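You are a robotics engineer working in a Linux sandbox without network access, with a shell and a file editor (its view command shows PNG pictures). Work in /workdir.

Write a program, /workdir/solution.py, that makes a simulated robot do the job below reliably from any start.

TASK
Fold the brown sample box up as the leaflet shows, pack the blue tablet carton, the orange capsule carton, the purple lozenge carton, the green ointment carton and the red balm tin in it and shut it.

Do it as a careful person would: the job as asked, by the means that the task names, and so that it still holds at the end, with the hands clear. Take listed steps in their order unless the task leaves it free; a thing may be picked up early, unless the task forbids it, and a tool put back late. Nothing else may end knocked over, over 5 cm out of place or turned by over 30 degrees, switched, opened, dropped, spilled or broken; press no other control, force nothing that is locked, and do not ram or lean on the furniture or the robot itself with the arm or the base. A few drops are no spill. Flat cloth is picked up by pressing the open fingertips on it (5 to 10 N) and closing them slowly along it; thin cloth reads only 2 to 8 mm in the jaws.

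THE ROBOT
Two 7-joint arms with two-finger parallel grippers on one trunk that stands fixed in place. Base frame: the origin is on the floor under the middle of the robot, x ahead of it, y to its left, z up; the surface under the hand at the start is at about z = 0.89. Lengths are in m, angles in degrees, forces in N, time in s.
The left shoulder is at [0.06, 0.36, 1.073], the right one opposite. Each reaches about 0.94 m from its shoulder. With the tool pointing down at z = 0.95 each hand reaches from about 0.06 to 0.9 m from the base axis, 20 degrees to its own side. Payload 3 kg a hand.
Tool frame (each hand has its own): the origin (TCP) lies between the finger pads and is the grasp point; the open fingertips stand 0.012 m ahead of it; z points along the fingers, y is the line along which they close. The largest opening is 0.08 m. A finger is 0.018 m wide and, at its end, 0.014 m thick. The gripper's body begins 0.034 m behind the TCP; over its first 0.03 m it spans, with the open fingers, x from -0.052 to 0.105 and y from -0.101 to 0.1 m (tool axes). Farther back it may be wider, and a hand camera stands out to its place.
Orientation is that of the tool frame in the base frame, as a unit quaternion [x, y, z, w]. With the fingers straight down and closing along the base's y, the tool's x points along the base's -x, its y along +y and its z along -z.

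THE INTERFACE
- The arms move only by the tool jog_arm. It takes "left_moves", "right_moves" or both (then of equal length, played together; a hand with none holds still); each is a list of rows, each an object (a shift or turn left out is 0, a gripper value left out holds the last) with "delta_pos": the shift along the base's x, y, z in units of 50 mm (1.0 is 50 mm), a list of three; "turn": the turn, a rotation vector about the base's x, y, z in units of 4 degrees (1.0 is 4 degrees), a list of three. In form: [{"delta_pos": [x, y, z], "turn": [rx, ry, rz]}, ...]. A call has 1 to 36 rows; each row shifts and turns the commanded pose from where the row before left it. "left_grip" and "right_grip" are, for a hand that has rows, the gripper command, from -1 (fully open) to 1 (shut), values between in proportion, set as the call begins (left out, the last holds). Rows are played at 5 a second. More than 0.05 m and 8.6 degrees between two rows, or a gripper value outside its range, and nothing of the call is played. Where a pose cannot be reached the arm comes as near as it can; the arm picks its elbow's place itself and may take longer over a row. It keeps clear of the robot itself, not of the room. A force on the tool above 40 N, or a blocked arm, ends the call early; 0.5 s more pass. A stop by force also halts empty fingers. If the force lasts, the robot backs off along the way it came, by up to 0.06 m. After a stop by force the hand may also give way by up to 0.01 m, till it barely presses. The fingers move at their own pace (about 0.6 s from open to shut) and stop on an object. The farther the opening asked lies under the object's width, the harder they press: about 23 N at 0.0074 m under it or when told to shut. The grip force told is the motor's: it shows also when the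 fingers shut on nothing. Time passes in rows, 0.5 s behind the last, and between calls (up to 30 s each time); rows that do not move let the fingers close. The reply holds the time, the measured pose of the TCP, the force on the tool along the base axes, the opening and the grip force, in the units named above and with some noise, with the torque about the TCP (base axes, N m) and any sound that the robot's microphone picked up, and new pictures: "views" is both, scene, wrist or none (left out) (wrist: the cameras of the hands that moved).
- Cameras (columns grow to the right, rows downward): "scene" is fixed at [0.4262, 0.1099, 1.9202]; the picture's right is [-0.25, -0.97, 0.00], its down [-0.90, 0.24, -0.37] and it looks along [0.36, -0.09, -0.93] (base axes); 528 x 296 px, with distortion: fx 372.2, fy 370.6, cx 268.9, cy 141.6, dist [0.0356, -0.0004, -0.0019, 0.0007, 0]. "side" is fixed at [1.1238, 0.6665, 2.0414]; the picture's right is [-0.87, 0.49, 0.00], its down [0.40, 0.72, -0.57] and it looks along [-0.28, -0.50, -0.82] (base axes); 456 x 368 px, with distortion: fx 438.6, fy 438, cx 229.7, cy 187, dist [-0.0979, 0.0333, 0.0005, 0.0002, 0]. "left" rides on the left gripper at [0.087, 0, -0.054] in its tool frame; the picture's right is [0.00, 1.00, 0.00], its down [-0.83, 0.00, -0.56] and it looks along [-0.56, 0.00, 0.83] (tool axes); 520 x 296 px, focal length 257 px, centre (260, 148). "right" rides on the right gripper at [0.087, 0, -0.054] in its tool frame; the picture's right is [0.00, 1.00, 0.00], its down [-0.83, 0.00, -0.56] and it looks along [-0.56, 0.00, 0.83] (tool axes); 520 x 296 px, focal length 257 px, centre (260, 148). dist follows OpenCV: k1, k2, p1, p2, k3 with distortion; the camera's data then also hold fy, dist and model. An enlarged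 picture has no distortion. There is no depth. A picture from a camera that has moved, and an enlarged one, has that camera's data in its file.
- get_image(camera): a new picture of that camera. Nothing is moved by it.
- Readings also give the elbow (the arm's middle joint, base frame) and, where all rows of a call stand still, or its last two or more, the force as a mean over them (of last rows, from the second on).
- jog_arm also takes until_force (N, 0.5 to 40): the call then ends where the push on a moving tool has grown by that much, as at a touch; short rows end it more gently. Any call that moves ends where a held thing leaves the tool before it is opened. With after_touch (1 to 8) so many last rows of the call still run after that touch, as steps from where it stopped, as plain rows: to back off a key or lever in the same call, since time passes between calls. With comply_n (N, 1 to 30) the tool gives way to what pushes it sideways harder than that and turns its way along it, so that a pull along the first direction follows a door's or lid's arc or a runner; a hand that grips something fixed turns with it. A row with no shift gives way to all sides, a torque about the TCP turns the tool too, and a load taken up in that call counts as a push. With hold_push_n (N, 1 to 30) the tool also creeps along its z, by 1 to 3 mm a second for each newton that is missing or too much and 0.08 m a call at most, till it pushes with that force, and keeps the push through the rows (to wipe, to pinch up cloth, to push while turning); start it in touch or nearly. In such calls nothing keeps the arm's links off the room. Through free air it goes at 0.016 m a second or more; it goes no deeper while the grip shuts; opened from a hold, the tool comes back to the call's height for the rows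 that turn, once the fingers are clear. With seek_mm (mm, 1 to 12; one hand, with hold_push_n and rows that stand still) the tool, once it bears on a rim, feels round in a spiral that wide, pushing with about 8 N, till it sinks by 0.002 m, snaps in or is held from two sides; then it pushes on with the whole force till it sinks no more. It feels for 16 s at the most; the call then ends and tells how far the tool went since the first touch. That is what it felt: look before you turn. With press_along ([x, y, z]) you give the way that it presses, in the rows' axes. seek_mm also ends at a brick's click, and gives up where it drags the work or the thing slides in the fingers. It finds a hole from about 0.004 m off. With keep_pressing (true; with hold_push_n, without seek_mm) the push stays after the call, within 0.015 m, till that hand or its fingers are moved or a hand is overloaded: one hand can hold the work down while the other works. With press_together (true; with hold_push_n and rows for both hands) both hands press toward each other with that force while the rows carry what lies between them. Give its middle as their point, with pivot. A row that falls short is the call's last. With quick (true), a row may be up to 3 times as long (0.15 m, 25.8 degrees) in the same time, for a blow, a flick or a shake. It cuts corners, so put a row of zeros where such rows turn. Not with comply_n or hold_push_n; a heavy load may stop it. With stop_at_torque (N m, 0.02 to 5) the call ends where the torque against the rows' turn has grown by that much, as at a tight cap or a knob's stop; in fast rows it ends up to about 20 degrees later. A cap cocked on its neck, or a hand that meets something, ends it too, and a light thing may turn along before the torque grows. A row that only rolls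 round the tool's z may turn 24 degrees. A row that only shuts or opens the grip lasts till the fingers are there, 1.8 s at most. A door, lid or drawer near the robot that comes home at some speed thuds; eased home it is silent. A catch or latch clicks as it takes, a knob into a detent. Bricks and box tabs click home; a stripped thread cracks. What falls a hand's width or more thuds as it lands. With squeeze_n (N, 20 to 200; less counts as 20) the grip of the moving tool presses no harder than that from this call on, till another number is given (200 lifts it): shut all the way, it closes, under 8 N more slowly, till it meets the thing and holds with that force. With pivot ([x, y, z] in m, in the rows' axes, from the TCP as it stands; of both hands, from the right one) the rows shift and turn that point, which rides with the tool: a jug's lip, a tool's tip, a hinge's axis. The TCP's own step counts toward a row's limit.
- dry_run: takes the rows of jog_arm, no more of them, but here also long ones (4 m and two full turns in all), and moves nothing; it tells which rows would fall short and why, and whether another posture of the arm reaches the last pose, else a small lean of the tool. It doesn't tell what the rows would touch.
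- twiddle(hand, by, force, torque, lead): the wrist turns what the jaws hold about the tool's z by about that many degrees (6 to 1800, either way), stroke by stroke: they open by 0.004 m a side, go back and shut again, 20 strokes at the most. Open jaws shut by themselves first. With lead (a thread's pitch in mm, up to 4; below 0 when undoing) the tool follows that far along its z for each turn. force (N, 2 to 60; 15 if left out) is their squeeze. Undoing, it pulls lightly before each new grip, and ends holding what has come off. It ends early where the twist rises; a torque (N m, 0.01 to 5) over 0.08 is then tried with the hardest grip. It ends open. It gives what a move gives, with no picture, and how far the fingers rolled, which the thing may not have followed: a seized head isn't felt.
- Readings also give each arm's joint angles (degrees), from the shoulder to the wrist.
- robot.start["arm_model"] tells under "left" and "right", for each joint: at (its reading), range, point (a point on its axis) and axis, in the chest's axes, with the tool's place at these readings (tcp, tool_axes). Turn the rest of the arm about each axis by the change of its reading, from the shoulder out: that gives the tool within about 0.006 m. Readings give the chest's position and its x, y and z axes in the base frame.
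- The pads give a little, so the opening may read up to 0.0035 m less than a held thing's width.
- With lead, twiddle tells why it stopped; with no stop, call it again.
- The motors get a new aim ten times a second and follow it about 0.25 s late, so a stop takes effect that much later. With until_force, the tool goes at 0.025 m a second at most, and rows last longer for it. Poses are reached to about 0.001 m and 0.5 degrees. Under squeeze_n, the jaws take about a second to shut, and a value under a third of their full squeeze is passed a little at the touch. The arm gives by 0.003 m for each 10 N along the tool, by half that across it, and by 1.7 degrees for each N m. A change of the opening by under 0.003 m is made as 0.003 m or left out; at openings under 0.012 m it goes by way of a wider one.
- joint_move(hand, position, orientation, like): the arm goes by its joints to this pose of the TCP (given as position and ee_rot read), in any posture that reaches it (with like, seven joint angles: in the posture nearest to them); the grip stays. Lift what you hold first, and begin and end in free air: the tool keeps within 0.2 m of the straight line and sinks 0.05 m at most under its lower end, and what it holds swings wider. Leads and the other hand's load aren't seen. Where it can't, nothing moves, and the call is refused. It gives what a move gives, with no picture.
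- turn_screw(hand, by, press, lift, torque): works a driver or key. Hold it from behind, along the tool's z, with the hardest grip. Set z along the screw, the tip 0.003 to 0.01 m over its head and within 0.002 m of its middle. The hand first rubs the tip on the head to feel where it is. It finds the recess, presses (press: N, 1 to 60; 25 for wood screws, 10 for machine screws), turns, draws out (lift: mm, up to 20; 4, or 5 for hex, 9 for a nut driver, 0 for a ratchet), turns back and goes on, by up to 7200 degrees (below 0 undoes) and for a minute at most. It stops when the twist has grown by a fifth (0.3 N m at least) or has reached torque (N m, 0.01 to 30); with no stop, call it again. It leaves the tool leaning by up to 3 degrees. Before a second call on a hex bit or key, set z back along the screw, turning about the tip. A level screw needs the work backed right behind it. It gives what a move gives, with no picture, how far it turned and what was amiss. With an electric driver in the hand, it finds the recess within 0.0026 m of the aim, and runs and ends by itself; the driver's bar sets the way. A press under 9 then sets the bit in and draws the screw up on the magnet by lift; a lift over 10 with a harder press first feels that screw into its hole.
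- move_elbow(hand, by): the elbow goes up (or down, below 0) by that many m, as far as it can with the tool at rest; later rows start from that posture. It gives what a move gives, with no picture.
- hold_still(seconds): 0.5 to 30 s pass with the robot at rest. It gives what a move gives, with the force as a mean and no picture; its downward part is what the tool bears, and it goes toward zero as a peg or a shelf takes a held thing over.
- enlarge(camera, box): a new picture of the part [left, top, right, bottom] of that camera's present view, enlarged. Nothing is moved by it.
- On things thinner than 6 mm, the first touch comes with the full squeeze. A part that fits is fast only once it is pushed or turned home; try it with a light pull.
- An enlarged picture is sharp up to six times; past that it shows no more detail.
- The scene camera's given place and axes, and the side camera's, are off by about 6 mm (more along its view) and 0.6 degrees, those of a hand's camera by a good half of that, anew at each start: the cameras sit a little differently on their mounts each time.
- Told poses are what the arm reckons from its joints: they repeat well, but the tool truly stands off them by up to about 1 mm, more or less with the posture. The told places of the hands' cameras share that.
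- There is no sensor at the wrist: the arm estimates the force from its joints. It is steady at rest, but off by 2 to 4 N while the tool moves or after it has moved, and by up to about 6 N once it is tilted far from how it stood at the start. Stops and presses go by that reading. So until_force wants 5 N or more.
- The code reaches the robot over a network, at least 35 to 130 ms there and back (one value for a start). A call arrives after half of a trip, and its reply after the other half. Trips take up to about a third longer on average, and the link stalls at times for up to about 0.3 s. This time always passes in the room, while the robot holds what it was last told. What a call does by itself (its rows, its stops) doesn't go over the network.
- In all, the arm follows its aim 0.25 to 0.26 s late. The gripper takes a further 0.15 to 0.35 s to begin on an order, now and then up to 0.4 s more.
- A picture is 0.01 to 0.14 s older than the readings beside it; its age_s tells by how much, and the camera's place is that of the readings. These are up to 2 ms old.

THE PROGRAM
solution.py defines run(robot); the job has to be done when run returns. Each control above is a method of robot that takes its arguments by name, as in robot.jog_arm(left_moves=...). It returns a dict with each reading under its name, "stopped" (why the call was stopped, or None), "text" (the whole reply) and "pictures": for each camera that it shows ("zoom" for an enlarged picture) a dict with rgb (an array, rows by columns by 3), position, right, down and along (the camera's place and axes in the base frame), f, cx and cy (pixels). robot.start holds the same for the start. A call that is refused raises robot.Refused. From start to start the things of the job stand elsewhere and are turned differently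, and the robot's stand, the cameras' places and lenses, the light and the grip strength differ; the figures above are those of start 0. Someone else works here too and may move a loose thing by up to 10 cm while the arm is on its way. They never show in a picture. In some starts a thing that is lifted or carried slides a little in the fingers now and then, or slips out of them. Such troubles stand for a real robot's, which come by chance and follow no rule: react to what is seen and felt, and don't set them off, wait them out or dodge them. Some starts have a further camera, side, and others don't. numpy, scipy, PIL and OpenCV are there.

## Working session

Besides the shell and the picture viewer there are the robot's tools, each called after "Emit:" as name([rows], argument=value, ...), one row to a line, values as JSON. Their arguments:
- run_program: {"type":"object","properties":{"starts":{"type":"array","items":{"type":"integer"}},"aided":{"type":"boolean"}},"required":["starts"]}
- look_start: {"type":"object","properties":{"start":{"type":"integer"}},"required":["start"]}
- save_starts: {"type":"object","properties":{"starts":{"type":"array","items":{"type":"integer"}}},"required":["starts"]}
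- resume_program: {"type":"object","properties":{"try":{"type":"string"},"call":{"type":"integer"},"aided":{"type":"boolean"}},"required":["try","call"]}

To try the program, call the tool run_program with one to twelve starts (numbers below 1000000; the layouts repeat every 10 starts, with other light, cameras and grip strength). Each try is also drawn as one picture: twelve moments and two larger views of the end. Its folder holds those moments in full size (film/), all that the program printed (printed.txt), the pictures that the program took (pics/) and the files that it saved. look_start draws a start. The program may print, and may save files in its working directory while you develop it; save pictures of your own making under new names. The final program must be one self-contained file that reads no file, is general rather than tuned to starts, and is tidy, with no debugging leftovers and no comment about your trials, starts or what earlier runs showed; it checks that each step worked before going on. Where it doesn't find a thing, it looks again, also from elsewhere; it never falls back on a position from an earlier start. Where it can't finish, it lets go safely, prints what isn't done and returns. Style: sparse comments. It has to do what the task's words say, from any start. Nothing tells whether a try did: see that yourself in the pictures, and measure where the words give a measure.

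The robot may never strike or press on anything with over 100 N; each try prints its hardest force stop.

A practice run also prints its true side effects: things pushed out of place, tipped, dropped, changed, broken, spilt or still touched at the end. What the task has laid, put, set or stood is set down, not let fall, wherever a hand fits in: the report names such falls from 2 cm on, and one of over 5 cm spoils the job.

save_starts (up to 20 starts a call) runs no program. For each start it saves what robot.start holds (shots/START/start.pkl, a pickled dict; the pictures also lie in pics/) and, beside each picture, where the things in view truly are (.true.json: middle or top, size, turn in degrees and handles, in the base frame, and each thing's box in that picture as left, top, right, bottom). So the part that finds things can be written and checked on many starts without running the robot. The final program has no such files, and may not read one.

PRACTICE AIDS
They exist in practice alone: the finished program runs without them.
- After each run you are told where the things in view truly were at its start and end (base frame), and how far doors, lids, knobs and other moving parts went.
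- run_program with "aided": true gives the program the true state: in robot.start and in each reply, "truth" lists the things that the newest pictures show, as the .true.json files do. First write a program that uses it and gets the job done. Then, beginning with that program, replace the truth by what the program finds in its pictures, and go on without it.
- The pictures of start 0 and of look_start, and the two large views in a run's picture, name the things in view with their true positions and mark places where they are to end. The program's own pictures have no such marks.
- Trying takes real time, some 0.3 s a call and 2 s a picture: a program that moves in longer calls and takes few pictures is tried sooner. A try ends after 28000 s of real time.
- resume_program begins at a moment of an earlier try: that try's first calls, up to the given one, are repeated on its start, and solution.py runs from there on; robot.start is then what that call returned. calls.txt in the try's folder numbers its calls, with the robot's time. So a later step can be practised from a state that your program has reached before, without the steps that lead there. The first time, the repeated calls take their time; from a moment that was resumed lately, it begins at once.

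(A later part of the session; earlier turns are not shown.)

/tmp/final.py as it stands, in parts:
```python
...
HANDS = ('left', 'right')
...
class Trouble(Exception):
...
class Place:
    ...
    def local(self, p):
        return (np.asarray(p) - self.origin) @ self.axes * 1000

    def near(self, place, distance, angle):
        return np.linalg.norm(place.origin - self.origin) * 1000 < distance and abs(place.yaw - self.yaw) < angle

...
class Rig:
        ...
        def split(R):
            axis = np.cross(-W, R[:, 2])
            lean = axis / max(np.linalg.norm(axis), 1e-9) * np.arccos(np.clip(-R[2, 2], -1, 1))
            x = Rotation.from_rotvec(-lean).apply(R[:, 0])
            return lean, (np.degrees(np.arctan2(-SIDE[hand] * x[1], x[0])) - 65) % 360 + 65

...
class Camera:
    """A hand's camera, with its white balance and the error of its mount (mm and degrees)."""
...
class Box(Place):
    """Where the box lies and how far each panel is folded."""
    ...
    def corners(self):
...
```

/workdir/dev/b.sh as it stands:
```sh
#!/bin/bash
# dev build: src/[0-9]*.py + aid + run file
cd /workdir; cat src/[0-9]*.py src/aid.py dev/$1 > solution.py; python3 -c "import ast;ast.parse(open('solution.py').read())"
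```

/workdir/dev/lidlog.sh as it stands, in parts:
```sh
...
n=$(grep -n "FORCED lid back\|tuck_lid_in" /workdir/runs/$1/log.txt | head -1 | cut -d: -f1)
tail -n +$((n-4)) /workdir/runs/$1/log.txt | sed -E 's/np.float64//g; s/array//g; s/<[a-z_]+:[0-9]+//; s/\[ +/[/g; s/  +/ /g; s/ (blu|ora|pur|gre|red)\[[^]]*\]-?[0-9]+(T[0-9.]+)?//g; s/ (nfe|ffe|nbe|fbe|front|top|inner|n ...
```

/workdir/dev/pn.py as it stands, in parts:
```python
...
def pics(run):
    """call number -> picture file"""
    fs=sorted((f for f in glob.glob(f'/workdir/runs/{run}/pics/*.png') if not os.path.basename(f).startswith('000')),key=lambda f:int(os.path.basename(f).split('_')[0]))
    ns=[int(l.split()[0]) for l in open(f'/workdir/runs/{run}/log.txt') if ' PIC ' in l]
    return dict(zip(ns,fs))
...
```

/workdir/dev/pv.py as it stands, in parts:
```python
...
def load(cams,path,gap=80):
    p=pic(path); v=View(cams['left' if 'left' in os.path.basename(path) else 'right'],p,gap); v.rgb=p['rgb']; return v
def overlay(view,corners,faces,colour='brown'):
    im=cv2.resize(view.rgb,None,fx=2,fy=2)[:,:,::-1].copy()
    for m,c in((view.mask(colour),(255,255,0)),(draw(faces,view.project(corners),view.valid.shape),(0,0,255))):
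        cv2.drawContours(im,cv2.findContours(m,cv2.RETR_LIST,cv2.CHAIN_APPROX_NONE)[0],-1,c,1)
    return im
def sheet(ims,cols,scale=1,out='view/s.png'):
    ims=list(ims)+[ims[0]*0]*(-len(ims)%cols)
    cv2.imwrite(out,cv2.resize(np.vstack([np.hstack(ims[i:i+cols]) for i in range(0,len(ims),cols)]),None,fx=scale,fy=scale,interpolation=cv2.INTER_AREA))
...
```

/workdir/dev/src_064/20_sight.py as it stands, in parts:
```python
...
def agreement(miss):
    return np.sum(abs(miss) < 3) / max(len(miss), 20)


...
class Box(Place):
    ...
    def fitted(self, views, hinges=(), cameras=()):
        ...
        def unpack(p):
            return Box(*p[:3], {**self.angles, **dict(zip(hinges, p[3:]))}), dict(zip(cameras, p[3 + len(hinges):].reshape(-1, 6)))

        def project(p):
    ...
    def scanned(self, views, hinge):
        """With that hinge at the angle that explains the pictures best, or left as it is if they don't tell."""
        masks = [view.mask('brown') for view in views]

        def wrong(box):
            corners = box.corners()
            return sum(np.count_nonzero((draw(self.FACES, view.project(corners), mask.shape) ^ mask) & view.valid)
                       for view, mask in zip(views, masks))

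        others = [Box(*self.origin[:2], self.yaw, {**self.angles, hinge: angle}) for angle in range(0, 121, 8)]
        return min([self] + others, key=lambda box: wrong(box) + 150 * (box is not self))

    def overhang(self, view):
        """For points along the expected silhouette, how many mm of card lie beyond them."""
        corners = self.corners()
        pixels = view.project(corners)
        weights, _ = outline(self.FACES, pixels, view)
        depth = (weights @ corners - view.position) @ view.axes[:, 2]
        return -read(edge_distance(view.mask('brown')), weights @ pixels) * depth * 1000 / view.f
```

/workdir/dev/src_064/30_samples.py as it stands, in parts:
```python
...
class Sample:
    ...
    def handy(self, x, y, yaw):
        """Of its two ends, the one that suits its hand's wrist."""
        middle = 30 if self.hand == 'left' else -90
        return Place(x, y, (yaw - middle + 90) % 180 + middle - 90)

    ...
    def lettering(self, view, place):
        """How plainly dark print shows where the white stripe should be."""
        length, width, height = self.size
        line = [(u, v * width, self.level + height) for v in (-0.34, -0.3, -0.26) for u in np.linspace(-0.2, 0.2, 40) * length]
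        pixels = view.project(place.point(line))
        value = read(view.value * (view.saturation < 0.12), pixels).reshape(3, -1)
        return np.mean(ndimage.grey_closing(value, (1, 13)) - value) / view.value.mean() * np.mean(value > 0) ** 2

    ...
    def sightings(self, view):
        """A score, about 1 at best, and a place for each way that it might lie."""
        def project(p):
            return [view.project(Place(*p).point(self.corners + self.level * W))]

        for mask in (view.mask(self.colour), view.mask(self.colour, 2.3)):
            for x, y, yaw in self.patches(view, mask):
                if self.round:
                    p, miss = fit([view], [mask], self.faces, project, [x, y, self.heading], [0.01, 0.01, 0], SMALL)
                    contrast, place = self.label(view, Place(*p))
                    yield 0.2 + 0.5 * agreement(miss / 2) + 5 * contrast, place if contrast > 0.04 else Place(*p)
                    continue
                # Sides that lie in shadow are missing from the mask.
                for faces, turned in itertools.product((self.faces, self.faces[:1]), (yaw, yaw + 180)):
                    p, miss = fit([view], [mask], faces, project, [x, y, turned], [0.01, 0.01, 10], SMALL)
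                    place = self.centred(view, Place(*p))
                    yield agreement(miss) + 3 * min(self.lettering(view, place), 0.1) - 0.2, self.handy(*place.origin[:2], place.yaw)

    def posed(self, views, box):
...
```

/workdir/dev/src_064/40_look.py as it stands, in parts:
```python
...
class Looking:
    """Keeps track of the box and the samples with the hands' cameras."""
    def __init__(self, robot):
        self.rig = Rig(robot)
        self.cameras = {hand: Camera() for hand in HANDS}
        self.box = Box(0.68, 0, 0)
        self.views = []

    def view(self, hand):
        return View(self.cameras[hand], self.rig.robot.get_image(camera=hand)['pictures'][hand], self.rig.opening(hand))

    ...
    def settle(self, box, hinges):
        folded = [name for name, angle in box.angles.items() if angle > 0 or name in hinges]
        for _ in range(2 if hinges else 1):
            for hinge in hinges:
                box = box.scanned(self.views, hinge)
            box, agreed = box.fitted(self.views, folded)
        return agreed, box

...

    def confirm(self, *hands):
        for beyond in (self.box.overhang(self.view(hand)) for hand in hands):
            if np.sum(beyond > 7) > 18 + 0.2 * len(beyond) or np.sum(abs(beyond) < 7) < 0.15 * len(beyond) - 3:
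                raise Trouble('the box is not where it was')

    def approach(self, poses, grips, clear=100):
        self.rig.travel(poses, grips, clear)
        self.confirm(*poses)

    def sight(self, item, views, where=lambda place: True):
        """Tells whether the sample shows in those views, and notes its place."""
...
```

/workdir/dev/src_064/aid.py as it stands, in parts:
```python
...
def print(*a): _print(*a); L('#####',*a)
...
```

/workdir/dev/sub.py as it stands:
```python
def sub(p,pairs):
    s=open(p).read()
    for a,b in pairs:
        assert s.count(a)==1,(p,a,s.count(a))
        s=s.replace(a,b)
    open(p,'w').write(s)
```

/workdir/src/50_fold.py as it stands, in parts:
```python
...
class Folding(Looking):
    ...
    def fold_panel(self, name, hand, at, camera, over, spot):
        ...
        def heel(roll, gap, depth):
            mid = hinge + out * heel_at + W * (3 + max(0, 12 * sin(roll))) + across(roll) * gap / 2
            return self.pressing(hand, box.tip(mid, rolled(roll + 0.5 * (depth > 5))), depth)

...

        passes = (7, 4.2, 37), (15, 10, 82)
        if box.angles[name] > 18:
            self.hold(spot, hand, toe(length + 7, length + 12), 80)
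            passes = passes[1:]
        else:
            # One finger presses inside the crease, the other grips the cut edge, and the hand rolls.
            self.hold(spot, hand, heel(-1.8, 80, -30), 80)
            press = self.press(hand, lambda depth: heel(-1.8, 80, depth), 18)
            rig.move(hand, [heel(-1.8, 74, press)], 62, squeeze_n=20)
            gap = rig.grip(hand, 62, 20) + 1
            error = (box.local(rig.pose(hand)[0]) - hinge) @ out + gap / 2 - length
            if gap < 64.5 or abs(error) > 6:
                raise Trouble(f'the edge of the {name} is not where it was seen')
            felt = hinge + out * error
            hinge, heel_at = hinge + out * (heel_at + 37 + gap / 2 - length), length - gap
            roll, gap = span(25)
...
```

```bash
cd /workdir; cat dev/pv.py dev/pn.py; grep -h overhang runs/064_start9*/log.txt | wc -l; for r in runs/064_start9* runs/058_start8*; do grep -B2 overhang $r/log.txt | grep -A2 'carry' | grep overhang | awk -v r=$r '{printf "%s %s %s | ", $2,$3,$4} END{print r}'; done
```

```text
import sys,glob,json,pickle,time,os
os.chdir('/workdir')
exec(''.join(open(f).read() for f in sorted(glob.glob('src/[1-4]*.py'))))
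np.set_printoptions(suppress=True,precision=2,linewidth=200)
def pic(path):
    c=json.load(open(path[:-4]+'.json')); c['rgb']=cv2.imread(path)[:,:,::-1].copy(); return c
def load(cams,path,gap=80):
    p=pic(path); v=View(cams['left' if 'left' in os.path.basename(path) else 'right'],p,gap); v.rgb=p['rgb']; return v
def overlay(view,corners,faces,colour='brown'):
    im=cv2.resize(view.rgb,None,fx=2,fy=2)[:,:,::-1].copy()
    for m,c in((view.mask(colour),(255,255,0)),(draw(faces,view.project(corners),view.valid.shape),(0,0,255))):
        cv2.drawContours(im,cv2.findContours(m,cv2.RETR_LIST,cv2.CHAIN_APPROX_NONE)[0],-1,c,1)
    return im
def sheet(ims,cols,scale=1,out='view/s.png'):
    ims=list(ims)+[ims[0]*0]*(-len(ims)%cols)
    cv2.imwrite(out,cv2.resize(np.vstack([np.hstack(ims[i:i+cols]) for i in range(0,len(ims),cols)]),None,fx=scale,fy=scale,interpolation=cv2.INTER_AREA))
TRUE=dict(zip(range(10),[(0.694,-0.0354,11.8),(0.668,0.0109,13.3),(0.689,-0.0203,11.5),(0.645,-0.0076,-18.6),(0.7141,-0.0261,10.5),(0.671,-0.0216,11.5),(0.6781,0.0043,17.8),(0.67,-0.0394,-13.3),(0.654,-0.016,1.4),(0.676,0.0048,7.1)]))
def err(b,t): return np.array([(b.origin[0]-t[0])*1000,(b.origin[1]-t[1])*1000,b.yaw-t[2]])
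import sys,glob,os,re
def pics(run):
    """call number -> picture file"""
    fs=sorted((f for f in glob.glob(f'/workdir/runs/{run}/pics/*.png') if not os.path.basename(f).startswith('000')),key=lambda f:int(os.path.basename(f).split('_')[0]))
    ns=[int(l.split()[0]) for l in open(f'/workdir/runs/{run}/log.txt') if ' PIC ' in l]
    return dict(zip(ns,fs))
if __name__=='__main__':
    import cv2,numpy as np
    ims=[]
    for a in sys.argv[2:]:
        r,ns=a.split(':')
        P=pics(r)
        for n in ns.split(','):
            im=cv2.imread(P[int(n)]); cv2.putText(im,r[-2:]+':'+n,(3,14),0,.5,(0,0,255),1); ims.append(im)
    c=int(sys.argv[1]); ims+=[ims[0]*0]*(-len(ims)%c)
    cv2.imwrite('/workdir/view/s.png',np.vstack([np.hstack(ims[i:i+c]) for i in range(0,len(ims),c)]))
362
n=55 beyond=0.00 on=1.00 | n=53 beyond=0.00 on=1.00 | n=166 beyond=0.00 on=1.00 | n=160 beyond=0.00 on=1.00 | n=168 beyond=0.00 on=1.00 | runs/064_start90
n=55 beyond=0.00 on=1.00 | n=63 beyond=0.00 on=1.00 | n=184 beyond=0.00 on=1.00 | n=91 beyond=0.00 on=1.00 | n=151 beyond=0.00 on=1.00 | runs/064_start91
n=55 beyond=0.00 on=1.00 | n=51 beyond=0.00 on=1.00 | n=174 beyond=0.00 on=1.00 | n=209 beyond=0.00 on=1.00 | n=159 beyond=0.00 on=1.00 | runs/064_start92
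n=55 beyond=0.00 on=1.00 | n=39 beyond=0.00 on=1.00 | n=184 beyond=0.00 on=1.00 | n=70 beyond=0.01 on=0.99 | n=166 beyond=0.00 on=1.00 | runs/064_start93
n=57 beyond=0.00 on=1.00 | n=35 beyond=0.00 on=1.00 | n=181 beyond=0.00 on=1.00 | n=92 beyond=0.08 on=0.92 | n=161 beyond=0.00 on=1.00 | runs/064_start94
n=55 beyond=0.00 on=1.00 | n=51 beyond=0.00 on=1.00 | n=188 beyond=0.00 on=1.00 | n=101 beyond=0.00 on=1.00 | n=170 beyond=0.00 on=1.00 | runs/064_start95
n=54 beyond=0.00 on=1.00 | n=42 beyond=0.00 on=1.00 | n=180 beyond=0.00 on=0.87 | n=209 beyond=0.00 on=0.87 | n=163 beyond=0.00 on=1.00 | runs/064_start96
n=55 beyond=0.00 on=1.00 | n=59 beyond=0.00 on=1.00 | n=181 beyond=0.00 on=1.00 | n=115 beyond=0.00 on=1.00 | n=157 beyond=0.00 on=1.00 | runs/064_start97
n=55 beyond=0.00 on=1.00 | n=56 beyond=0.00 on=1.00 | n=155 beyond=0.11 on=0.89 | n=162 beyond=0.66 on=0.34 | n=91 beyond=0.53 on=0.47 | n=102 beyond=0.56 on=0.44 | n=86 beyond=0.50 on=0.50 | n=166 beyond=0.51 on=0.49 | n=84 beyond=0.49 on=0.51 | n=168 beyond=0.17 on=0.83 | n=157 beyond=0.00 on=1.00 | runs/064_start98
n=56 beyond=0.00 on=1.00 | n=68 beyond=0.00 on=1.00 | n=167 beyond=0.11 on=0.89 | n=71 beyond=0.44 on=0.56 | n=156 beyond=0.00 on=1.00 | runs/064_start99
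n=56 beyond=0.00 on=1.00 | n=45 beyond=0.00 on=1.00 | n=183 beyond=0.00 on=1.00 | n=74 beyond=0.00 on=0.64 | n=168 beyond=0.00 on=1.00 | runs/058_start80
n=55 beyond=0.00 on=1.00 | n=47 beyond=0.00 on=1.00 | n=189 beyond=0.00 on=1.00 | n=68 beyond=0.00 on=1.00 | n=164 beyond=0.00 on=1.00 | runs/058_start81
n=54 beyond=0.00 on=1.00 | n=60 beyond=0.00 on=1.00 | n=156 beyond=0.04 on=0.96 | n=71 beyond=0.24 on=0.76 | n=162 beyond=0.00 on=1.00 | runs/058_start82
n=56 beyond=0.00 on=1.00 | n=41 beyond=0.00 on=1.00 | n=170 beyond=0.00 on=1.00 | n=168 beyond=0.00 on=1.00 | n=151 beyond=0.00 on=1.00 | runs/058_start83
n=55 beyond=0.00 on=1.00 | n=57 beyond=0.00 on=1.00 | n=174 beyond=0.00 on=1.00 | n=76 beyond=0.00 on=1.00 | n=169 beyond=0.00 on=1.00 | runs/058_start84
n=55 beyond=0.00 on=1.00 | n=49 beyond=0.00 on=1.00 | n=182 beyond=0.00 on=1.00 | n=94 beyond=0.00 on=1.00 | n=158 beyond=0.00 on=1.00 | runs/058_start85
n=56 beyond=0.00 on=1.00 | n=52 beyond=0.00 on=1.00 | n=187 beyond=0.00 on=1.00 | n=101 beyond=0.00 on=1.00 | n=161 beyond=0.00 on=1.00 | runs/058_start86
n=56 beyond=0.00 on=1.00 | n=41 beyond=0.00 on=1.00 | n=178 beyond=0.00 on=1.00 | n=95 beyond=0.00 on=1.00 | n=173 beyond=0.00 on=1.00 | runs/058_start87
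n=56 beyond=0.00 on=1.00 | n=31 beyond=0.00 on=1.00 | n=187 beyond=0.00 on=1.00 | n=131 beyond=0.00 on=1.00 | n=178 beyond=0.00 on=1.00 | runs/058_start88
n=55 beyond=0.00 on=1.00 | n=56 beyond=0.00 on=1.00 | n=50 beyond=0.00 on=1.00 | n=173 beyond=0.00 on=1.00 | n=172 beyond=0.00 on=1.00 | n=154 beyond=0.00 on=1.00 | runs/058_start89
```

```bash
cd /workdir; cat > dev/t20.py <<'EOF'
import sys; sys.path.insert(0,'dev')
from pv import *
import pn
def state(run,n):
    fs=sorted(glob.glob(f'runs/{run}/state_*.pkl')); f=[f for f in fs if int(f[-8:-4])<=n][-1]
    _,b,angles,cams,items=pickle.load(open(f,'rb'))
    C={h:Camera() for h in HANDS}
    for h,(w,e) in cams.items(): C[h].white,C[h].error=np.array(w),np.array(e)
    return Box(*b,angles),C
if __name__=='__main__':
    ims=[]
    for a in sys.argv[1:]:
        run,n,gap=a.split(':'); n=int(n)
        box,C=state(run,n); v=load(C,pn.pics(run)[n],float(gap))
        ims.append(overlay(v,box.corners(),box.FACES))
    sheet(ims,2,0.75)
EOF
grep -n -B3 'overhang n=71 beyond=0.44' runs/064_start99/log.txt | cut -c1-80;  grep -n -B3 'overhang n=74 beyond=0.00 on=0.64' runs/058_start80/log.txt | cut -c1-80; python3 dev/t20.py 064_start98:466:25.6 064_start98:501:25.6 064_start98:641:25.6 064_start98:676:25.6
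```

```text
605-499 t=1108 carry:1391<put_in:1446 | L [148.7 -27.3  67.7] F[ 1 -1  1] o26.0 
606-500 t=1110 carry:1391<put_in:1446 | L [ 22.2 -27.5  67.2] F[ 0 -1  0] o26.0 
607-501 t=0 <genexpr>:801<confirm:801 PIC left 
608:   overhang n=71 beyond=0.44 on=0.56
605-500 t=1164 carry:1384<put_in:1439 | L [148.  -27.7  67.7] F[ 1  1 -1] o25.8 
606-501 t=1167 carry:1384<put_in:1439 | L [ 22.6 -28.2  67.6] F[ 0  1 -2] o25.8 
607-502 t=0 <genexpr>:800<confirm:800 PIC left 
608:   overhang n=74 beyond=0.00 on=0.64
```

View /workdir/view/s.png

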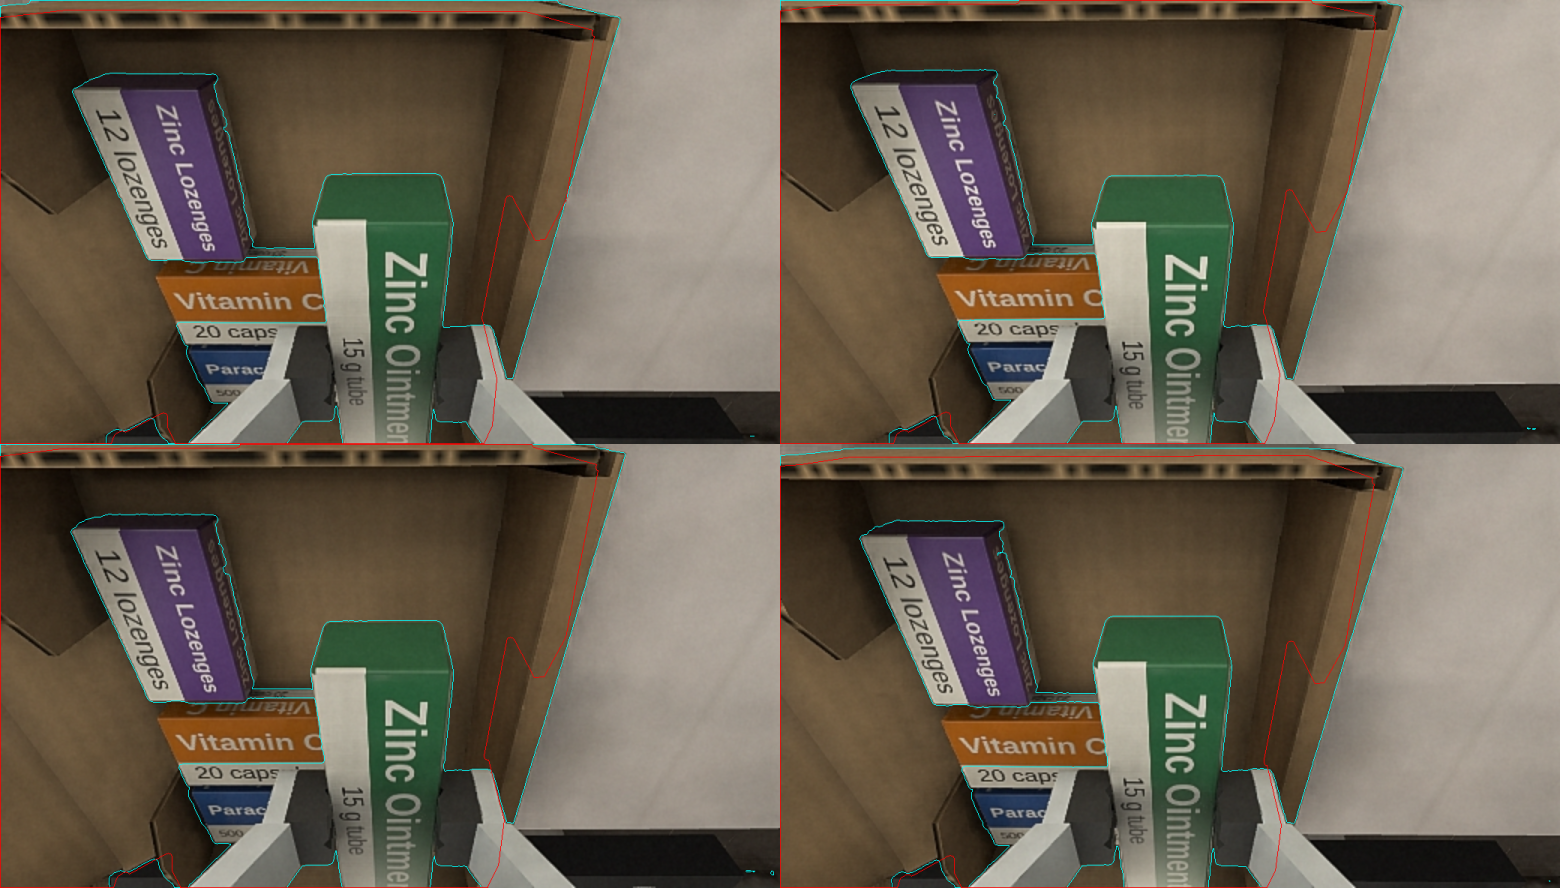

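```bash
cd /workdir; for r in runs/064_start9* runs/058_start8*; do echo $r $(grep LOOK $r/log.txt | grep -o 'front=[0-9]*' | cut -d= -f2 | tr '\n' ' '); done; grep LOOK runs/064_start98/log.txt | cut -c1-200 | head -20
```

```text
runs/064_start90 86 85 87 87 87 86 86 84 85 85 85 85 85 85 85
runs/064_start91 113 92 87 87 87 85 86 85 85 85 84 84 84 86 85
runs/064_start92 86 87 88 87 87 86 86 85 84 85 84 85 86 86 85
runs/064_start93 87 86 87 87 87 87 86 86 85 86 86 86 87 86 86
runs/064_start94 86 87 87 87 88 85 87 86 86 85 86 85 86 85 85
runs/064_start95 87 87 87 87 87 86 87 85 84 85 85 85 86 86 85
runs/064_start96 85 87 88 86 85 85 85 85 85 85 85 85 85 85 85 85 85 84
runs/064_start97 86 88 87 88 87 88 87 86 85 86 86 86 86 86 86 85
runs/064_start98 86 113 112 113 114 114 113 113 113 113 112 112 112 112 112 112 111 111 111 110 110
runs/064_start99 122 113 113 113 115 115 115 114 114 114 113 113 113 112 111
runs/058_start80 86 86 87 87 87 87 86 84 85 84 85 84 84 85 85 85 86 85 84
runs/058_start81 85 87 86 87 87 87 86 85 85 85 85 85 85 86
runs/058_start82 86 111 110 110 110 109 108 107 106 106 105 104 103 101 97
runs/058_start83 85 88 87 88 88 86 87 85 86 86 86 86 86 87 89 89 91 91 87
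runs/058_start84 87 87 88 87 86 87 85 85 85 85 85 85 87 85 85
runs/058_start85 87 87 87 88 88 87 86 86 86 85 85 86 87 85 86
runs/058_start86 86 87 86 87 85 86 87 86 85 85 85 85 85 86 85 85
runs/058_start87 88 88 87 87 87 86 87 87 86 86 86 85 85 85 85 85 85 86 85 86
runs/058_start88 85 85 86 85 86 85 85 85 85 84 84 84 84 84 85
runs/058_start89 86 88 87 88 88 87 87 87 86 85 85 85 85 86 86 86
LOOK [ 0.6527 -0.0155] 1.3 true at None 
LOOK [ 0.6528 -0.0156] 1.3 true at None 
LOOK [ 0.653  -0.0156] 1.3 true at None 
LOOK [ 0.6539 -0.015 ] 1.9 true at None ns=82
LOOK [0.619  0.0407] 0.1 true at None ns=82
LOOK [0.6175 0.0409] 0.9 true at None ns=81 fs=83
LOOK [0.6179 0.0391] 0.8 true at None ns=82 nbe=85 fs=78 fbe=88
LOOK [0.617  0.0393] 0.6 true at None ns=82 nfe=85 nbe=86 fs=83 ffe=85 fbe=89
LOOK [0.6165 0.0396] 0.5 true at None front=86 top=90 inner=90 ns=88 nfe=86 nbe=87 fs=89 ffe=87 fbe=90
LOOK [ 0.6247 -0.0797] -0.1 true at None front=113 top=90 inner=90 ns=89 nfe=85 nbe=88 fs=90 ffe=86 fbe=90
LOOK [ 0.6252 -0.0793] 0.2 true at None front=112 top=90 inner=90 back=39 lid=13 ns=89 nfe=86 nbe=89 fs=90 ffe=87 fbe=90
LOOK [ 0.6239 -0.0777] 0.2 true at None front=113 top=90 inner=90 back=4 lid=5 ns=90 nfe=87 nbe=91 fs=89 ffe=86 fbe=91
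LOOK [ 0.6218 -0.0799] 0.1 true at None front=114 top=90 inner=90 back=6 lid=4 flap=53 ns=90 nfe=87 nbe=92 fs=89 ffe=85 fbe=92
LOOK [ 0.6215 -0.0822] -0.0 true at None front=114 top=90 inner=90 back=6 lid=6 flap=54 ns=88 nw=90 nfe=87 nbe=93 fs=89 ffe=85 fbe=92
LOOK [ 0.6222 -0.0823] 0.7 true at None front=113 top=90 inner=90 back=6 lid=4 flap=54 ns=88 nw=90 nfe=86 nbe=94 fs=90 fw=92 ffe=86 fbe=91
LOOK [0.6192 0.0403] -0.1 true at None front=113 top=90 inner=90 back=37 lid=9 flap=53 ns=89 nw=90 nfe=87 nbe=94 fs=89 fw=91 ffe=84 fbe=92
LOOK [0.6191 0.0405] -0.3 true at None front=113 top=90 inner=90 back=37 lid=10 flap=52 ns=89 nw=90 nfe=86 nbe=94 fs=89 fw=91 ffe=84 fbe=92
LOOK [0.6194 0.0406] -0.2 true at None front=113 top=90 inner=90 back=38 lid=8 flap=52 ns=89 nw=90 nfe=86 nbe=94 fs=89 fw=91 ffe=84 fbe=92
LOOK [0.6186 0.0404] -0.4 true at None front=112 top=90 inner=90 back=37 lid=9 flap=52 ns=90 nw=90 nfe=87 nbe=94 fs=88 fw=90 ffe=84 fbe=92
LOOK [0.6187 0.0407] -0.3 true at None front=112 top=90 inner=90 back=38 lid=8 flap=52 ns=90 nw=90 nfe=87 nbe=94 fs=88 fw=91 ffe=85 fbe=93
```

```bash
cd /workdir; for s in 90 91 96 98 99; do echo == $s; grep -n -B7 -A1 'passed its limit at 40 N.*one$' runs/064_start$s/log.txt | grep -v '#####' | sed -E 's/<[a-z_]+:[0-9]+//; s/\[ +/[/g; s/  +/ /g' | cut -c1-150; done
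```

```text
== 90
72-53 t=116 press:905 | L [24.8 107.6 5.5] F[0 1 13] o69.6 g0
73-54 t=117 press:907 | L [24.8 107.6 5.4] F[-2 2 20] o69.6 g0
74-55 t=118 hold:920 | R [-108. 11.9 31.5] F[-1 0 -1] o80.0 g0
75-56 t=119 press:903 | R [-107.6 12.2 7.9] F[0 -1 -1] o80.0 g0
76-57 t=120 press:905 | R [-108.1 11.8 2. ] F[-4 -3 15] o79.2 g0
77-58 t=121 press:907 | R [-108.1 11.8 2. ] F[-5 -4 19] o79.2 g0
78-59 t=122 fold_panel:989 | R [-105.7 11.9 2.4] F[0 -1 1] o62.4 g0
79: ! stopped in row 1 (right hand): the force on the tool passed its limit at 40 N (the readings are from after the stop); the commanded pose is now 
81-60 t=124 back_off:860 | L [25.9 108.1 7. ] F[0 2 -1] o80.0 g0
== 91
76-57 t=115 press:905 | R [-108.3 12.4 1.8] F[-3 1 17] o79.7 g0
77-58 t=116 press:907 | R [-108.2 12.4 1.8] F[-3 1 17] o79.7 g0
78-59 t=117 fold_panel:989 | R [-107.3 12.5 1.9] F[-10 -1 20] o69.8 g14
79-60 t=119 fold_panel:990 | R [-109.5 12.2 1.7] F[-17 -3 20] o62.8 g14
81-61 t=120 back_off:860 | L [25.9 109.2 6.6] F[2 3 15] o79.2 g0
82-62 t=121 back_off:862 | L [24.4 111.5 7.1] F[-2 2 4] o79.6 g0
83: ! stopped in row 3 (right hand): the force on the tool passed its limit at 40 N (the readings are from after the stop); the commanded pose is now 
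84-63 t=122 back_off:860 | L [23.8 111.4 8.5] F[-2 0 1] o79.6 g0
--
132-103 t=209 hold:920 | R [-108.5 11.8 31.9] F[3 0 -1] o79.9 g0
133-104 t=210 press:903 | R [-108. 11.8 8.4] F[3 0 2] o79.9 g0
134-105 t=211 press:905 | R [-108.7 11.8 1.8] F[-4 -3 17] o79.6 g0
135-106 t=212 press:907 | R [-108.7 11.8 1.8] F[-4 -2 21] o79.6 g0
136-107 t=213 fold_panel:989 | R [-107.3 11.9 1.9] F[-9 -3 23] o67.9 g19
137-108 t=214 fold_panel:990 | R [-108. 11.9 1.6] F[-10 -3 22] o66.6 g16
138-109 t=216 fold_panel:997 | R [-106.5 11.5 11.6] F[1 -1 1] o54.9 g0
139: ! stopped in row 5 (left hand): the force on the tool passed its limit at 40 N (the readings are from after the stop); the commanded pose is now 
141-110 t=217 back_off:860 | L [26.6 109.2 8. ] F[0 2 2] o79.6 g0
== 96
318-262 t=591 press:905 | R [-60.4 195.9 9.4] F[-1 -1 20] o69.7 g0
319-263 t=592 press:907 | R [-60.7 195.9 9.4] F[-1 -1 23] o69.7 g0
320-264 t=593 hold:920 | L [45. 262.8 31.8] F[0 1 2] o79.9 g0
321-265 t=594 press:903 | L [44.9 262.8 7.8] F[0 -1 1] o79.9 g0
322-266 t=596 press:905 | L [44.6 263. 1.7] F[-4 1 16] o79.9 g0
323-267 t=596 press:907 | L [44.6 263. 1.7] F[-1 0 17] o79.9 g0
324-268 t=597 fold_panel:989 | L [46. 262.1 2. ] F[-1 0 4] o61.9 g0
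325: ! stopped in row 1 (right hand): the force on the tool passed its limit at 40 N (the readings are from after the stop); the commanded pose is now
327-269 t=599 back_off:860 | L [45.9 262. 3. ] F[1 -2 2] o71.7 g0
--
344-282 t=631 press:905 | R [-60.4 195. 9.1] F[0 -2 21] o69.7 g1
345-283 t=631 press:907 | R [-60.4 195. 9.1] F[0 -2 23] o69.7 g0
346-284 t=632 hold:920 | L [44.3 263.3 32.6] F[-1 0 0] o79.9 g0
347-285 t=633 press:903 | L [44.1 262.7 7.4] F[2 1 2] o79.9 g0
348-286 t=635 press:905 | L [43.7 263.1 1.7] F[-2 -1 16] o79.9 g0
349-287 t=636 press:907 | L [43.6 263.1 1.7] F[-1 0 19] o79.9 g0
350-288 t=637 fold_panel:989 | L [45.4 262. 2. ] F[1 2 4] o62.6 g1
351: ! stopped in row 1 (right hand): the force on the tool passed its limit at 40 N (the readings are from after the stop); the commanded pose is now
353-289 t=638 back_off:860 | L [44.6 260.7 3. ] F[1 1 1] o72.4 g0
== 98
157-127 t=279 turn_ears:1041 | L [-55.9 74.2 21.7] F[-1 -1 -1] o19.6 g0
158-128 t=281 turn_ears:1043 | L [-54.9 74.8 77.5] F[0 -2 -3] o19.6 g0
159-129 t=285 turn_ears:1033 | L [97.9 111.6 22.6] F[0 1 2] o43.6 g0
160-130 t=286 pinch:927 | L [97.5 112.1 22.5] F[-3 2 3] o2.8 g26
161-131 t=291 turn_ears:1036 | L [72.2 37.8 22.4] F[0 0 -2] o2.8 g26
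162-132 t=301 turn_ears:1037 | L [72.2 37.8 22.4] F[-1 1 -2] o2.8 g26 | R [-0.1 -152.5 9.1] F[-5 3 20] o70.0 g0
163-133 t=303 turn_ears:1040 | L [60.8 53.1 22. ] F[0 0 -1] o2.8 g26
164: ! stopped in row 5 (right hand): the force on the tool passed its limit at 40 N (the readings are from after the stop); the commanded pose is now
166-134 t=305 back_off:860 | L [59.5 52.2 24.5] F[-1 1 -2] o12.8 g0
== 99
82-61 t=122 press:903 | R [-108.3 11.7 7.6] F[-1 0 1] o80.1 g0
83-62 t=124 press:905 | R [-108.4 12.1 2.3] F[-5 -3 19] o79.9 g0
84-63 t=125 press:907 | R [-108.4 12.1 2.3] F[-5 -2 19] o79.9 g0
85-64 t=126 fold_panel:989 | R [-107.6 12.2 2.2] F[-12 -5 19] o69.7 g12
86-65 t=127 fold_panel:990 | R [-108.2 12.1 2.1] F[-15 -6 20] o68.2 g17
87-66 t=128 fold_panel:997 | R [-108.5 12.3 11.3] F[-16 -6 20] o60.5 g12
88-67 t=129 fold_panel:998 | R [-106.8 12.6 12.6] F[1 -1 5] o64.2 g0
89: ! stopped in row 3 (right hand): the force on the tool passed its limit at 40 N (the readings are from after the stop); the commanded pose is now 
91-68 t=131 back_off:860 | L [27.5 108.1 9.2] F[0 -1 1] o80.1 g0
```

```bash
cd /workdir; for s in 91 99; do echo == $s; grep -n -B9 'Trying again: the edge' runs/064_start$s/log.txt | sed -E 's/<[a-z_]+:[0-9]+//; s/\[ +/[/g; s/  +/ /g' | cut -c1-150; done; grep -h 'Trying' runs/058_start8*/log.txt | cut -c1-100 | sort | uniq -c
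```

```text
== 91
71-52 t=110 press:903 | L [24.7 108. 12.5] F[-1 2 1] o69.8 g0
72-53 t=111 press:905 | L [24.4 108.4 6.5] F[-3 2 20] o69.7 g0
73-54 t=112 press:907 | L [24.4 108.4 6.4] F[-4 3 22] o69.7 g0
74-55 t=113 hold:920 | R [-108.1 11.7 32.7] F[2 -1 1] o79.9 g0
75-56 t=114 press:903 | R [-108.4 12.3 8.2] F[1 0 0] o79.9 g0
76-57 t=115 press:905 | R [-108.3 12.4 1.8] F[-3 1 17] o79.7 g0
77-58 t=116 press:907 | R [-108.2 12.4 1.8] F[-3 1 17] o79.7 g0
78-59 t=117 fold_panel:989 | R [-107.3 12.5 1.9] F[-10 -1 20] o69.8 g14
79-60 t=119 fold_panel:990 | R [-109.5 12.2 1.7] F[-17 -3 20] o62.8 g14
80:##### Trying again: the edge of the near side is not where it was seen
== 99
105-78 t=155 press:903 | L [24.6 107.7 11.8] F[0 -1 2] o70.0 g0
106-79 t=157 press:905 | L [24.3 107.9 7.6] F[-4 0 20] o70.2 g0
107-80 t=158 press:907 | L [24.3 107.9 7.6] F[-5 0 22] o70.2 g0
108-81 t=158 hold:920 | R [-108.2 12. 31.4] F[-2 0 0] o80.1 g0
109-82 t=160 press:903 | R [-108.6 11.2 7.3] F[0 -1 2] o80.1 g0
110-83 t=161 press:905 | R [-108.3 11.6 2.2] F[-5 -3 19] o79.4 g0
111-84 t=162 press:907 | R [-108.3 11.6 2.2] F[-5 -3 18] o79.4 g0
112-85 t=163 fold_panel:989 | R [-107.5 12. 2. ] F[-13 -5 20] o69.5 g15
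113-86 t=164 fold_panel:990 | R [-109. 12. 2.] F[-17 -5 21] o63.1 g15
114:##### Trying again: the edge of the near side is not where it was seen
      3 ##### Trying again: stopped in row 1 (left hand): the force on the tool passed its limit at 40 N (th
      1 ##### Trying again: stopped in row 1 (left hand): the force on the tool passed its limit at 44 N (th
      1 ##### Trying again: stopped in row 1 (right hand): the force on the tool passed its limit at 40 N (t
      2 ##### Trying again: stopped in row 2 (right hand): the force on the tool passed its limit at 40 N (t
      2 ##### Trying again: stopped in row 24 (left hand): the force on the tool passed its limit at 40 N (t
      1 ##### Trying again: stopped in row 32 (left hand): the force on the tool passed its limit at 43 N (t
      1 ##### Trying again: stopped in row 5 (right hand): the held thing left the tool; the commanded pose 
      1 ##### Trying again: stopped in row 7 (left hand): the held thing left the tool; the commanded pose i
      1 ##### Trying again: stopped in row 8 (left hand): the held thing left the tool; the commanded pose i
      1 ##### Trying again: stopped in row 8 (right hand): the held thing left the tool; the commanded pose 
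      2 ##### Trying again: the arm does not reach that far
      2 ##### Trying again: the box slid away under the lid
      1 ##### Trying again: the green ointment carton is not between the fingers
      2 ##### Trying again: the orange capsule carton is not between the fingers
      1 ##### Trying again: the purple lozenge carton is not between the fingers
```

```bash
cd /workdir; cat dev/sub.py; cat dev/t11.py; cat dev/r7.py; cat dev/m2.py | head -80
```

```text
def sub(p,pairs):
    s=open(p).read()
    for a,b in pairs:
        assert s.count(a)==1,(p,a,s.count(a))
        s=s.replace(a,b)
    open(p,'w').write(s)
exec(open('/workdir/dev/t7.py').read().split("if __name__")[0])
_SH={'left side':'near side','right side':'far side','left front ear':'near front ear','right front ear':'far front ear','left back ear':'near back ear','right back ear':'far back ear','front wall':'front','wall top':'top','inner wall':'inner','back wall':'back','lid':'lid','lid flap':'flap','left lid wing':'near wing','right lid wing':'far wing'}
LOCK={'front':90,'top':90,'inner':90,'near side':90,'far side':90,'near front ear':90,'far front ear':90}
for run in sys.argv[1:]:
    C={n:(who,f,cams,T) for n,who,f,cams,T in cases(run)}
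    sts=[pickle.load(open(f,'rb')) for f in sorted(glob.glob(f'runs/{run}/state_*'))]
    for k,(prev,st) in enumerate(zip(sts,sts[1:])):
        n=st[0]
        if st[2]['near wing']<80 or st[2]['back']<25 or n not in C or n-1 not in C: continue
        if 'pack' in C[n][0] and k%3: continue
        T={**C[n-1][3],**C[n][3]}
        if 'brown sample box' not in T: continue
        b=T['brown sample box']; views=[load(C[m][2],C[m][1]) for m in (n-1,n)]
        tot=T['back wall']['now'] if 'back wall' in T else -1
        o=[]
        for mode in (0,1,2):
            ang={**st[2],**(LOCK if mode else {})}
            if mode==2: ang.update({'near wing':92,'far wing':92,'near back ear':87,'far back ear':87})
            box=Box(b['centre'][0]+0.002,b['centre'][1]-0.002,b['yaw'],ang)
            free=[x for x,a in ang.items() if a>0 and not(mode and x in LOCK)]
            if mode==2: free=['back','lid','flap']
            box,ag=box.fitted(views,free)
            o.append('%5.1f %5.1f %4.1f b%3.0f l%3.0f f%3.0f %.2f'%(*box.local(b['centre'])[:2],b['yaw']-box.yaw,box.angles['back'],box.angles['lid'],box.angles['flap'],ag))
        print(run[-2:],n,' | '.join(o),'T b%.0f l%.0f f%.0f'%(tot,T.get('lid',{'now':-1})['now'],T.get('lid flap',{'now':-1})['now']),flush=True)
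_rng=[None]
def _R(s):
    if _rng[0] is None: _rng[0]=np.random.default_rng(int(abs(s.rig.robot.start['left_position'][0])*1e5)+7)
    return _rng[0]
_carry=Packing.carry
def _c(s,item,grip,start,end):
    n=getattr(item,'_drops',0)
    if s.box.holds(end) and not s.box.holds(start):
        item._drops=n+1
        if n<1 and _R(s).random()<(0.5 if item.hand=='left' else 0.3):
            u,v,_=item.spots[0]; half=item.size[0]/2
            d=_R(s).uniform(-half-8,half+8)
            at=[96+d,v,0] if item.hand=='left' else [u,-71+d,0]
            spot=Place(*s.box.point(at)[:2],end.yaw+_R(s).uniform(-8,8))
            _carry(s,item,grip,start,spot)
            L('##### FORCED drop',item.name,np.round(at))
            s.rig.grip(item.hand,grip.width+16)
            item.place=Place(*(spot.origin[:2]+_R(s).normal(0,0.02,2)),spot.yaw)
            raise Slipped('forced')
    _carry(s,item,grip,start,end)
Packing.carry=_c
_shut=Folding.shut_lid
def _sl(s):
    if _R(s).random()<0.4:
        L('##### FORCED lid back')
        rig,box=s.rig,s.box
        def against(angle, off=0):
            hinge, along, out = lid_axes(angle)
            return box.tip(hinge + (45 + angle) * along - (1.5 + off + 9 * sin(angle)) * out, leaning('left', 0))
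        s.hold_wall(against(box.lid(), 25), 70)
        rig.move('left', [against(a) for a in np.linspace(box.lid(), 8, 12)], step=10)
        rig.wait(_R(s).uniform(0.5,3))
        rig.move('left', [against(a,10) for a in np.linspace(8,45,5)]+[against(45, 70)], step=10)
        s.release('right'); s.look('back','lid')
    _shut(s)
Packing.shut_lid=_sl
_wait=Rig.wait
def _w(s,seconds):
    f=_sys._getframe(1); j=_J[0]
    _wait(s,seconds)
    if f.f_code.co_name=='tuck_lid_in' and seconds==5 and not hasattr(j,'_ab'):
        j._ab=1; r=_R(j).random()
        if r<0.25: raise Trouble('FORCED abort of the lid')
        if r<0.5:
            cup,ahead=f.f_locals['cupping'],f.f_locals['ahead']
            s.move('right',[f.f_locals['pinning'](-6)],step=4); s.move('right',[ahead(-150,90)],step=12)
            s.move('left',[cup(a) for a in range(152,181,2)],step=3); _wait(s,10)
            j.box.angles.update(back=88, lid=92, flap=88)
            s.grip('left',80); j.let_go('left')
            raise Trouble('FORCED lid with flap outside')
Rig.wait=_w
import sys,os; os.chdir('/tmp'); sys.path.insert(0,'/workdir/dev')
from mock import Mock
import numpy as np
src=''.join(open('/workdir/src/'+f).read() for f in sorted(os.listdir('/workdir/src')) if f[0].isdigit())
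G={}; exec(compile(src,'sol','exec'),G); globals().update({k:v for k,v in G.items() if not k.startswith('__')})
class M(Mock):
    def get_image(s,camera): return {'pictures':s.start['pictures']}
    def joint_move(s,**k): return dict(s.st)
r=M()
L=G['Looking']
def look(s,*h):
    s.survey(0*U)
    print('look',r.st['clock'].__round__(),{k:round(v) for k,v in s.box.angles.items() if v})
L.look=look;  L.calibrate=lambda s:look(s); L.confirm=lambda s,*h:None
P={'blue':(0.7,-.3,-90),'orange':(.75,-.3,-80),'red':(.87,-.32,-180),'purple':(.95,.2,10),'green':(.95,.3,0)}
def sight(s,it,views,where=None):
    it.place=it.place or Place(*P[it.colour]); it.seen=True; it.upset=False; return True
L.sight=sight
F=G['Folding']; F.pinch=lambda s,h,t:s.rig.grip(h,t)
og=G['Rig'].grip
def grip(s,h,gap,force=200):
    f=sys._getframe(1)
    if f.f_code.co_name=='take': gap=f.f_locals['grip'].width
    if f.f_code.co_name=='fold_panel': gap=76
    if f.f_code.co_name=='lock_tabs': s.clicks=2
    return og(s,h,gap,force)
G['Rig'].grip=grip
G['Rig'].force=lambda s,h:np.array([0,0,15.*(sys._getframe(1).f_code.co_name=='tuck_lid_in')])
G['run'](r); print(r.st['clock'])
```

```bash
cd /workdir
python3 - <<'EOF'
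import sys; sys.path.insert(0,'dev')
from sub import sub
sub('src/20_sight.py',[
("""        others = [Box(*self.origin[:2], self.yaw, {**self.angles, hinge: angle}) for angle in range(0, 121, 8)]
""","""        angles = range(0, 91 if hinge == 'front' else 121, 8)
        others = [Box(*self.origin[:2], self.yaw, {**self.angles, hinge: angle}) for angle in angles]
"""),
("""            return Box(*p[:3], {**self.angles, **dict(zip(hinges, p[3:]))}), dict(zip(cameras, p[3 + len(hinges):].reshape(-1, 6)))
""","""            errors = p[3 + len(hinges):].reshape(-1, 6)
            return Box(*p[:3], {**self.angles, **dict(zip(hinges, p[3:]))}), dict(zip(cameras, errors))
""")])
sub('src/30_samples.py',[
("""                    yield agreement(miss) + 3 * min(self.lettering(view, place), 0.1) - 0.2, self.handy(*place.origin[:2], place.yaw)
""","""                    score = agreement(miss) + 3 * min(self.lettering(view, place), 0.1) - 0.2
                    yield score, self.handy(*place.origin[:2], place.yaw)
""")])
sub('src/40_look.py',[
("""        self.views = []

    def view(""","""        self.views = []
        self.doubted = None

    def view("""),
("""    def confirm(self, *hands):
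        for beyond in (self.box.overhang(self.view(hand)) for hand in hands):
            if np.sum(beyond > 7) > 18 + 0.2 * len(beyond) or np.sum(abs(beyond) < 7) < 0.15 * len(beyond) - 3:
                raise Trouble('the box is not where it was')
""","""    def confirm(self, *hands):
        \"\"\"Check the box from close by, unless a full look has just cleared such a doubt.\"\"\"
        doubted, self.doubted = self.doubted, None
        if doubted and self.box.near(doubted, 4, 2):
            return
        for beyond in (self.box.overhang(self.view(hand)) for hand in hands):
            if np.sum(beyond > 7) > 18 + 0.2 * len(beyond) or np.sum(abs(beyond) < 7) < 0.15 * len(beyond) - 3:
                self.doubted = self.box
                raise Trouble('the box is not where it was')
""")])
sub('src/50_fold.py',[("heel(-1.8, 80, depth), 18)","heel(-1.8, 80, depth), 20)")])
EOF
cat > dev/t21.py <<'EOF'
import sys; sys.path.insert(0,'dev')
from t20 import *
for run in sys.argv[1:]:
    P=pn.pics(run)
    sts=[pickle.load(open(f,'rb')) for f in sorted(glob.glob(f'runs/{run}/state_*'))]
    k0=[k for k,st in enumerate(sts) if st[2]['front']>0][0]
    for k in (k0,k0+1):
        n=sts[k][0]; box,C=state(run,n)
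        J=Looking.__new__(Looking); J.views=[load(C,P[m]) for m in (n-1,n)]
        b=Box(box.origin[0]+.002,box.origin[1]-.002,box.yaw,{**box.angles,'front':90})
        ag,b=J.settle(b,['front'])
        print(run,n,'was %.0f'%box.angles['front'],'now %.0f %.2f'%(b.angles['front'],ag),box.local(b.origin)[:2])
EOF
python3 dev/t21.py 064_start98 064_start99 064_start91 058_start82 064_start90; sed -n 52,62p src/60_pack.py; cat src/[0-9]*.py | awk 'length>130' | wc -l;  cat src/[0-9]*.py | awk 'length>120' | wc -l
```

```text
064_start98 208 was 86 now 86 0.91 [0.11 0.01]
064_start98 223 was 113 now 88 0.94 [0.12 0.06]
064_start99 242 was 122 now 86 0.90 [-0.18  0.27]
064_start99 257 was 113 now 88 0.96 [-0.08  0.09]
064_start91 266 was 113 now 86 0.97 [0.03 0.2 ]
064_start91 281 was 92 now 86 0.97 [-0.05  0.03]
058_start82 197 was 86 now 86 0.95 [0.03 0.01]
058_start82 212 was 111 now 87 0.94 [0.19 0.11]
064_start90 225 was 86 now 86 0.93 [ 0.01 -0.06]
064_start90 240 was 85 now 85 0.93 [0.   0.01]
        self.rig.travel({hand: pose}, {hand: gap}, 0 if little else self.clearance(110))

    def take(self, item, grip):
        rig, hand = self.rig, item.hand
        item.seen, item.upset = False, True
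        self.step_over(hand, grip.short(70), grip.gap)
        rig.move(hand, [grip.short(25)], step=20)
        rig.move(hand, [grip.short(0)], step=5, until_force=8)
        if rig.pose(hand)[0][2] > grip.short(5)[0][2] or not -4 < rig.grip(hand, 0, 25) - grip.width < 2.5:
            raise Trouble(f'the {item.name} is not between the fingers')
        item.dropped = True
0
23
```

```bash
cd /workdir; python3 dev/m2.py | tail -3; dev/b.sh r0.py; cp -r src dev/src_065
```

```text
look 1142 {'front': 90, 'top': 90, 'inner': 90, 'back': 88, 'lid': 92, 'flap': 88, 'near side': 84, 'near wing': 90, 'near front ear': 85, 'near back ear': 85, 'far side': 84, 'far wing': 90, 'far front ear': 85, 'far back ear': 85}
The box is folded, packed and shut.
1142.4000000000005
```

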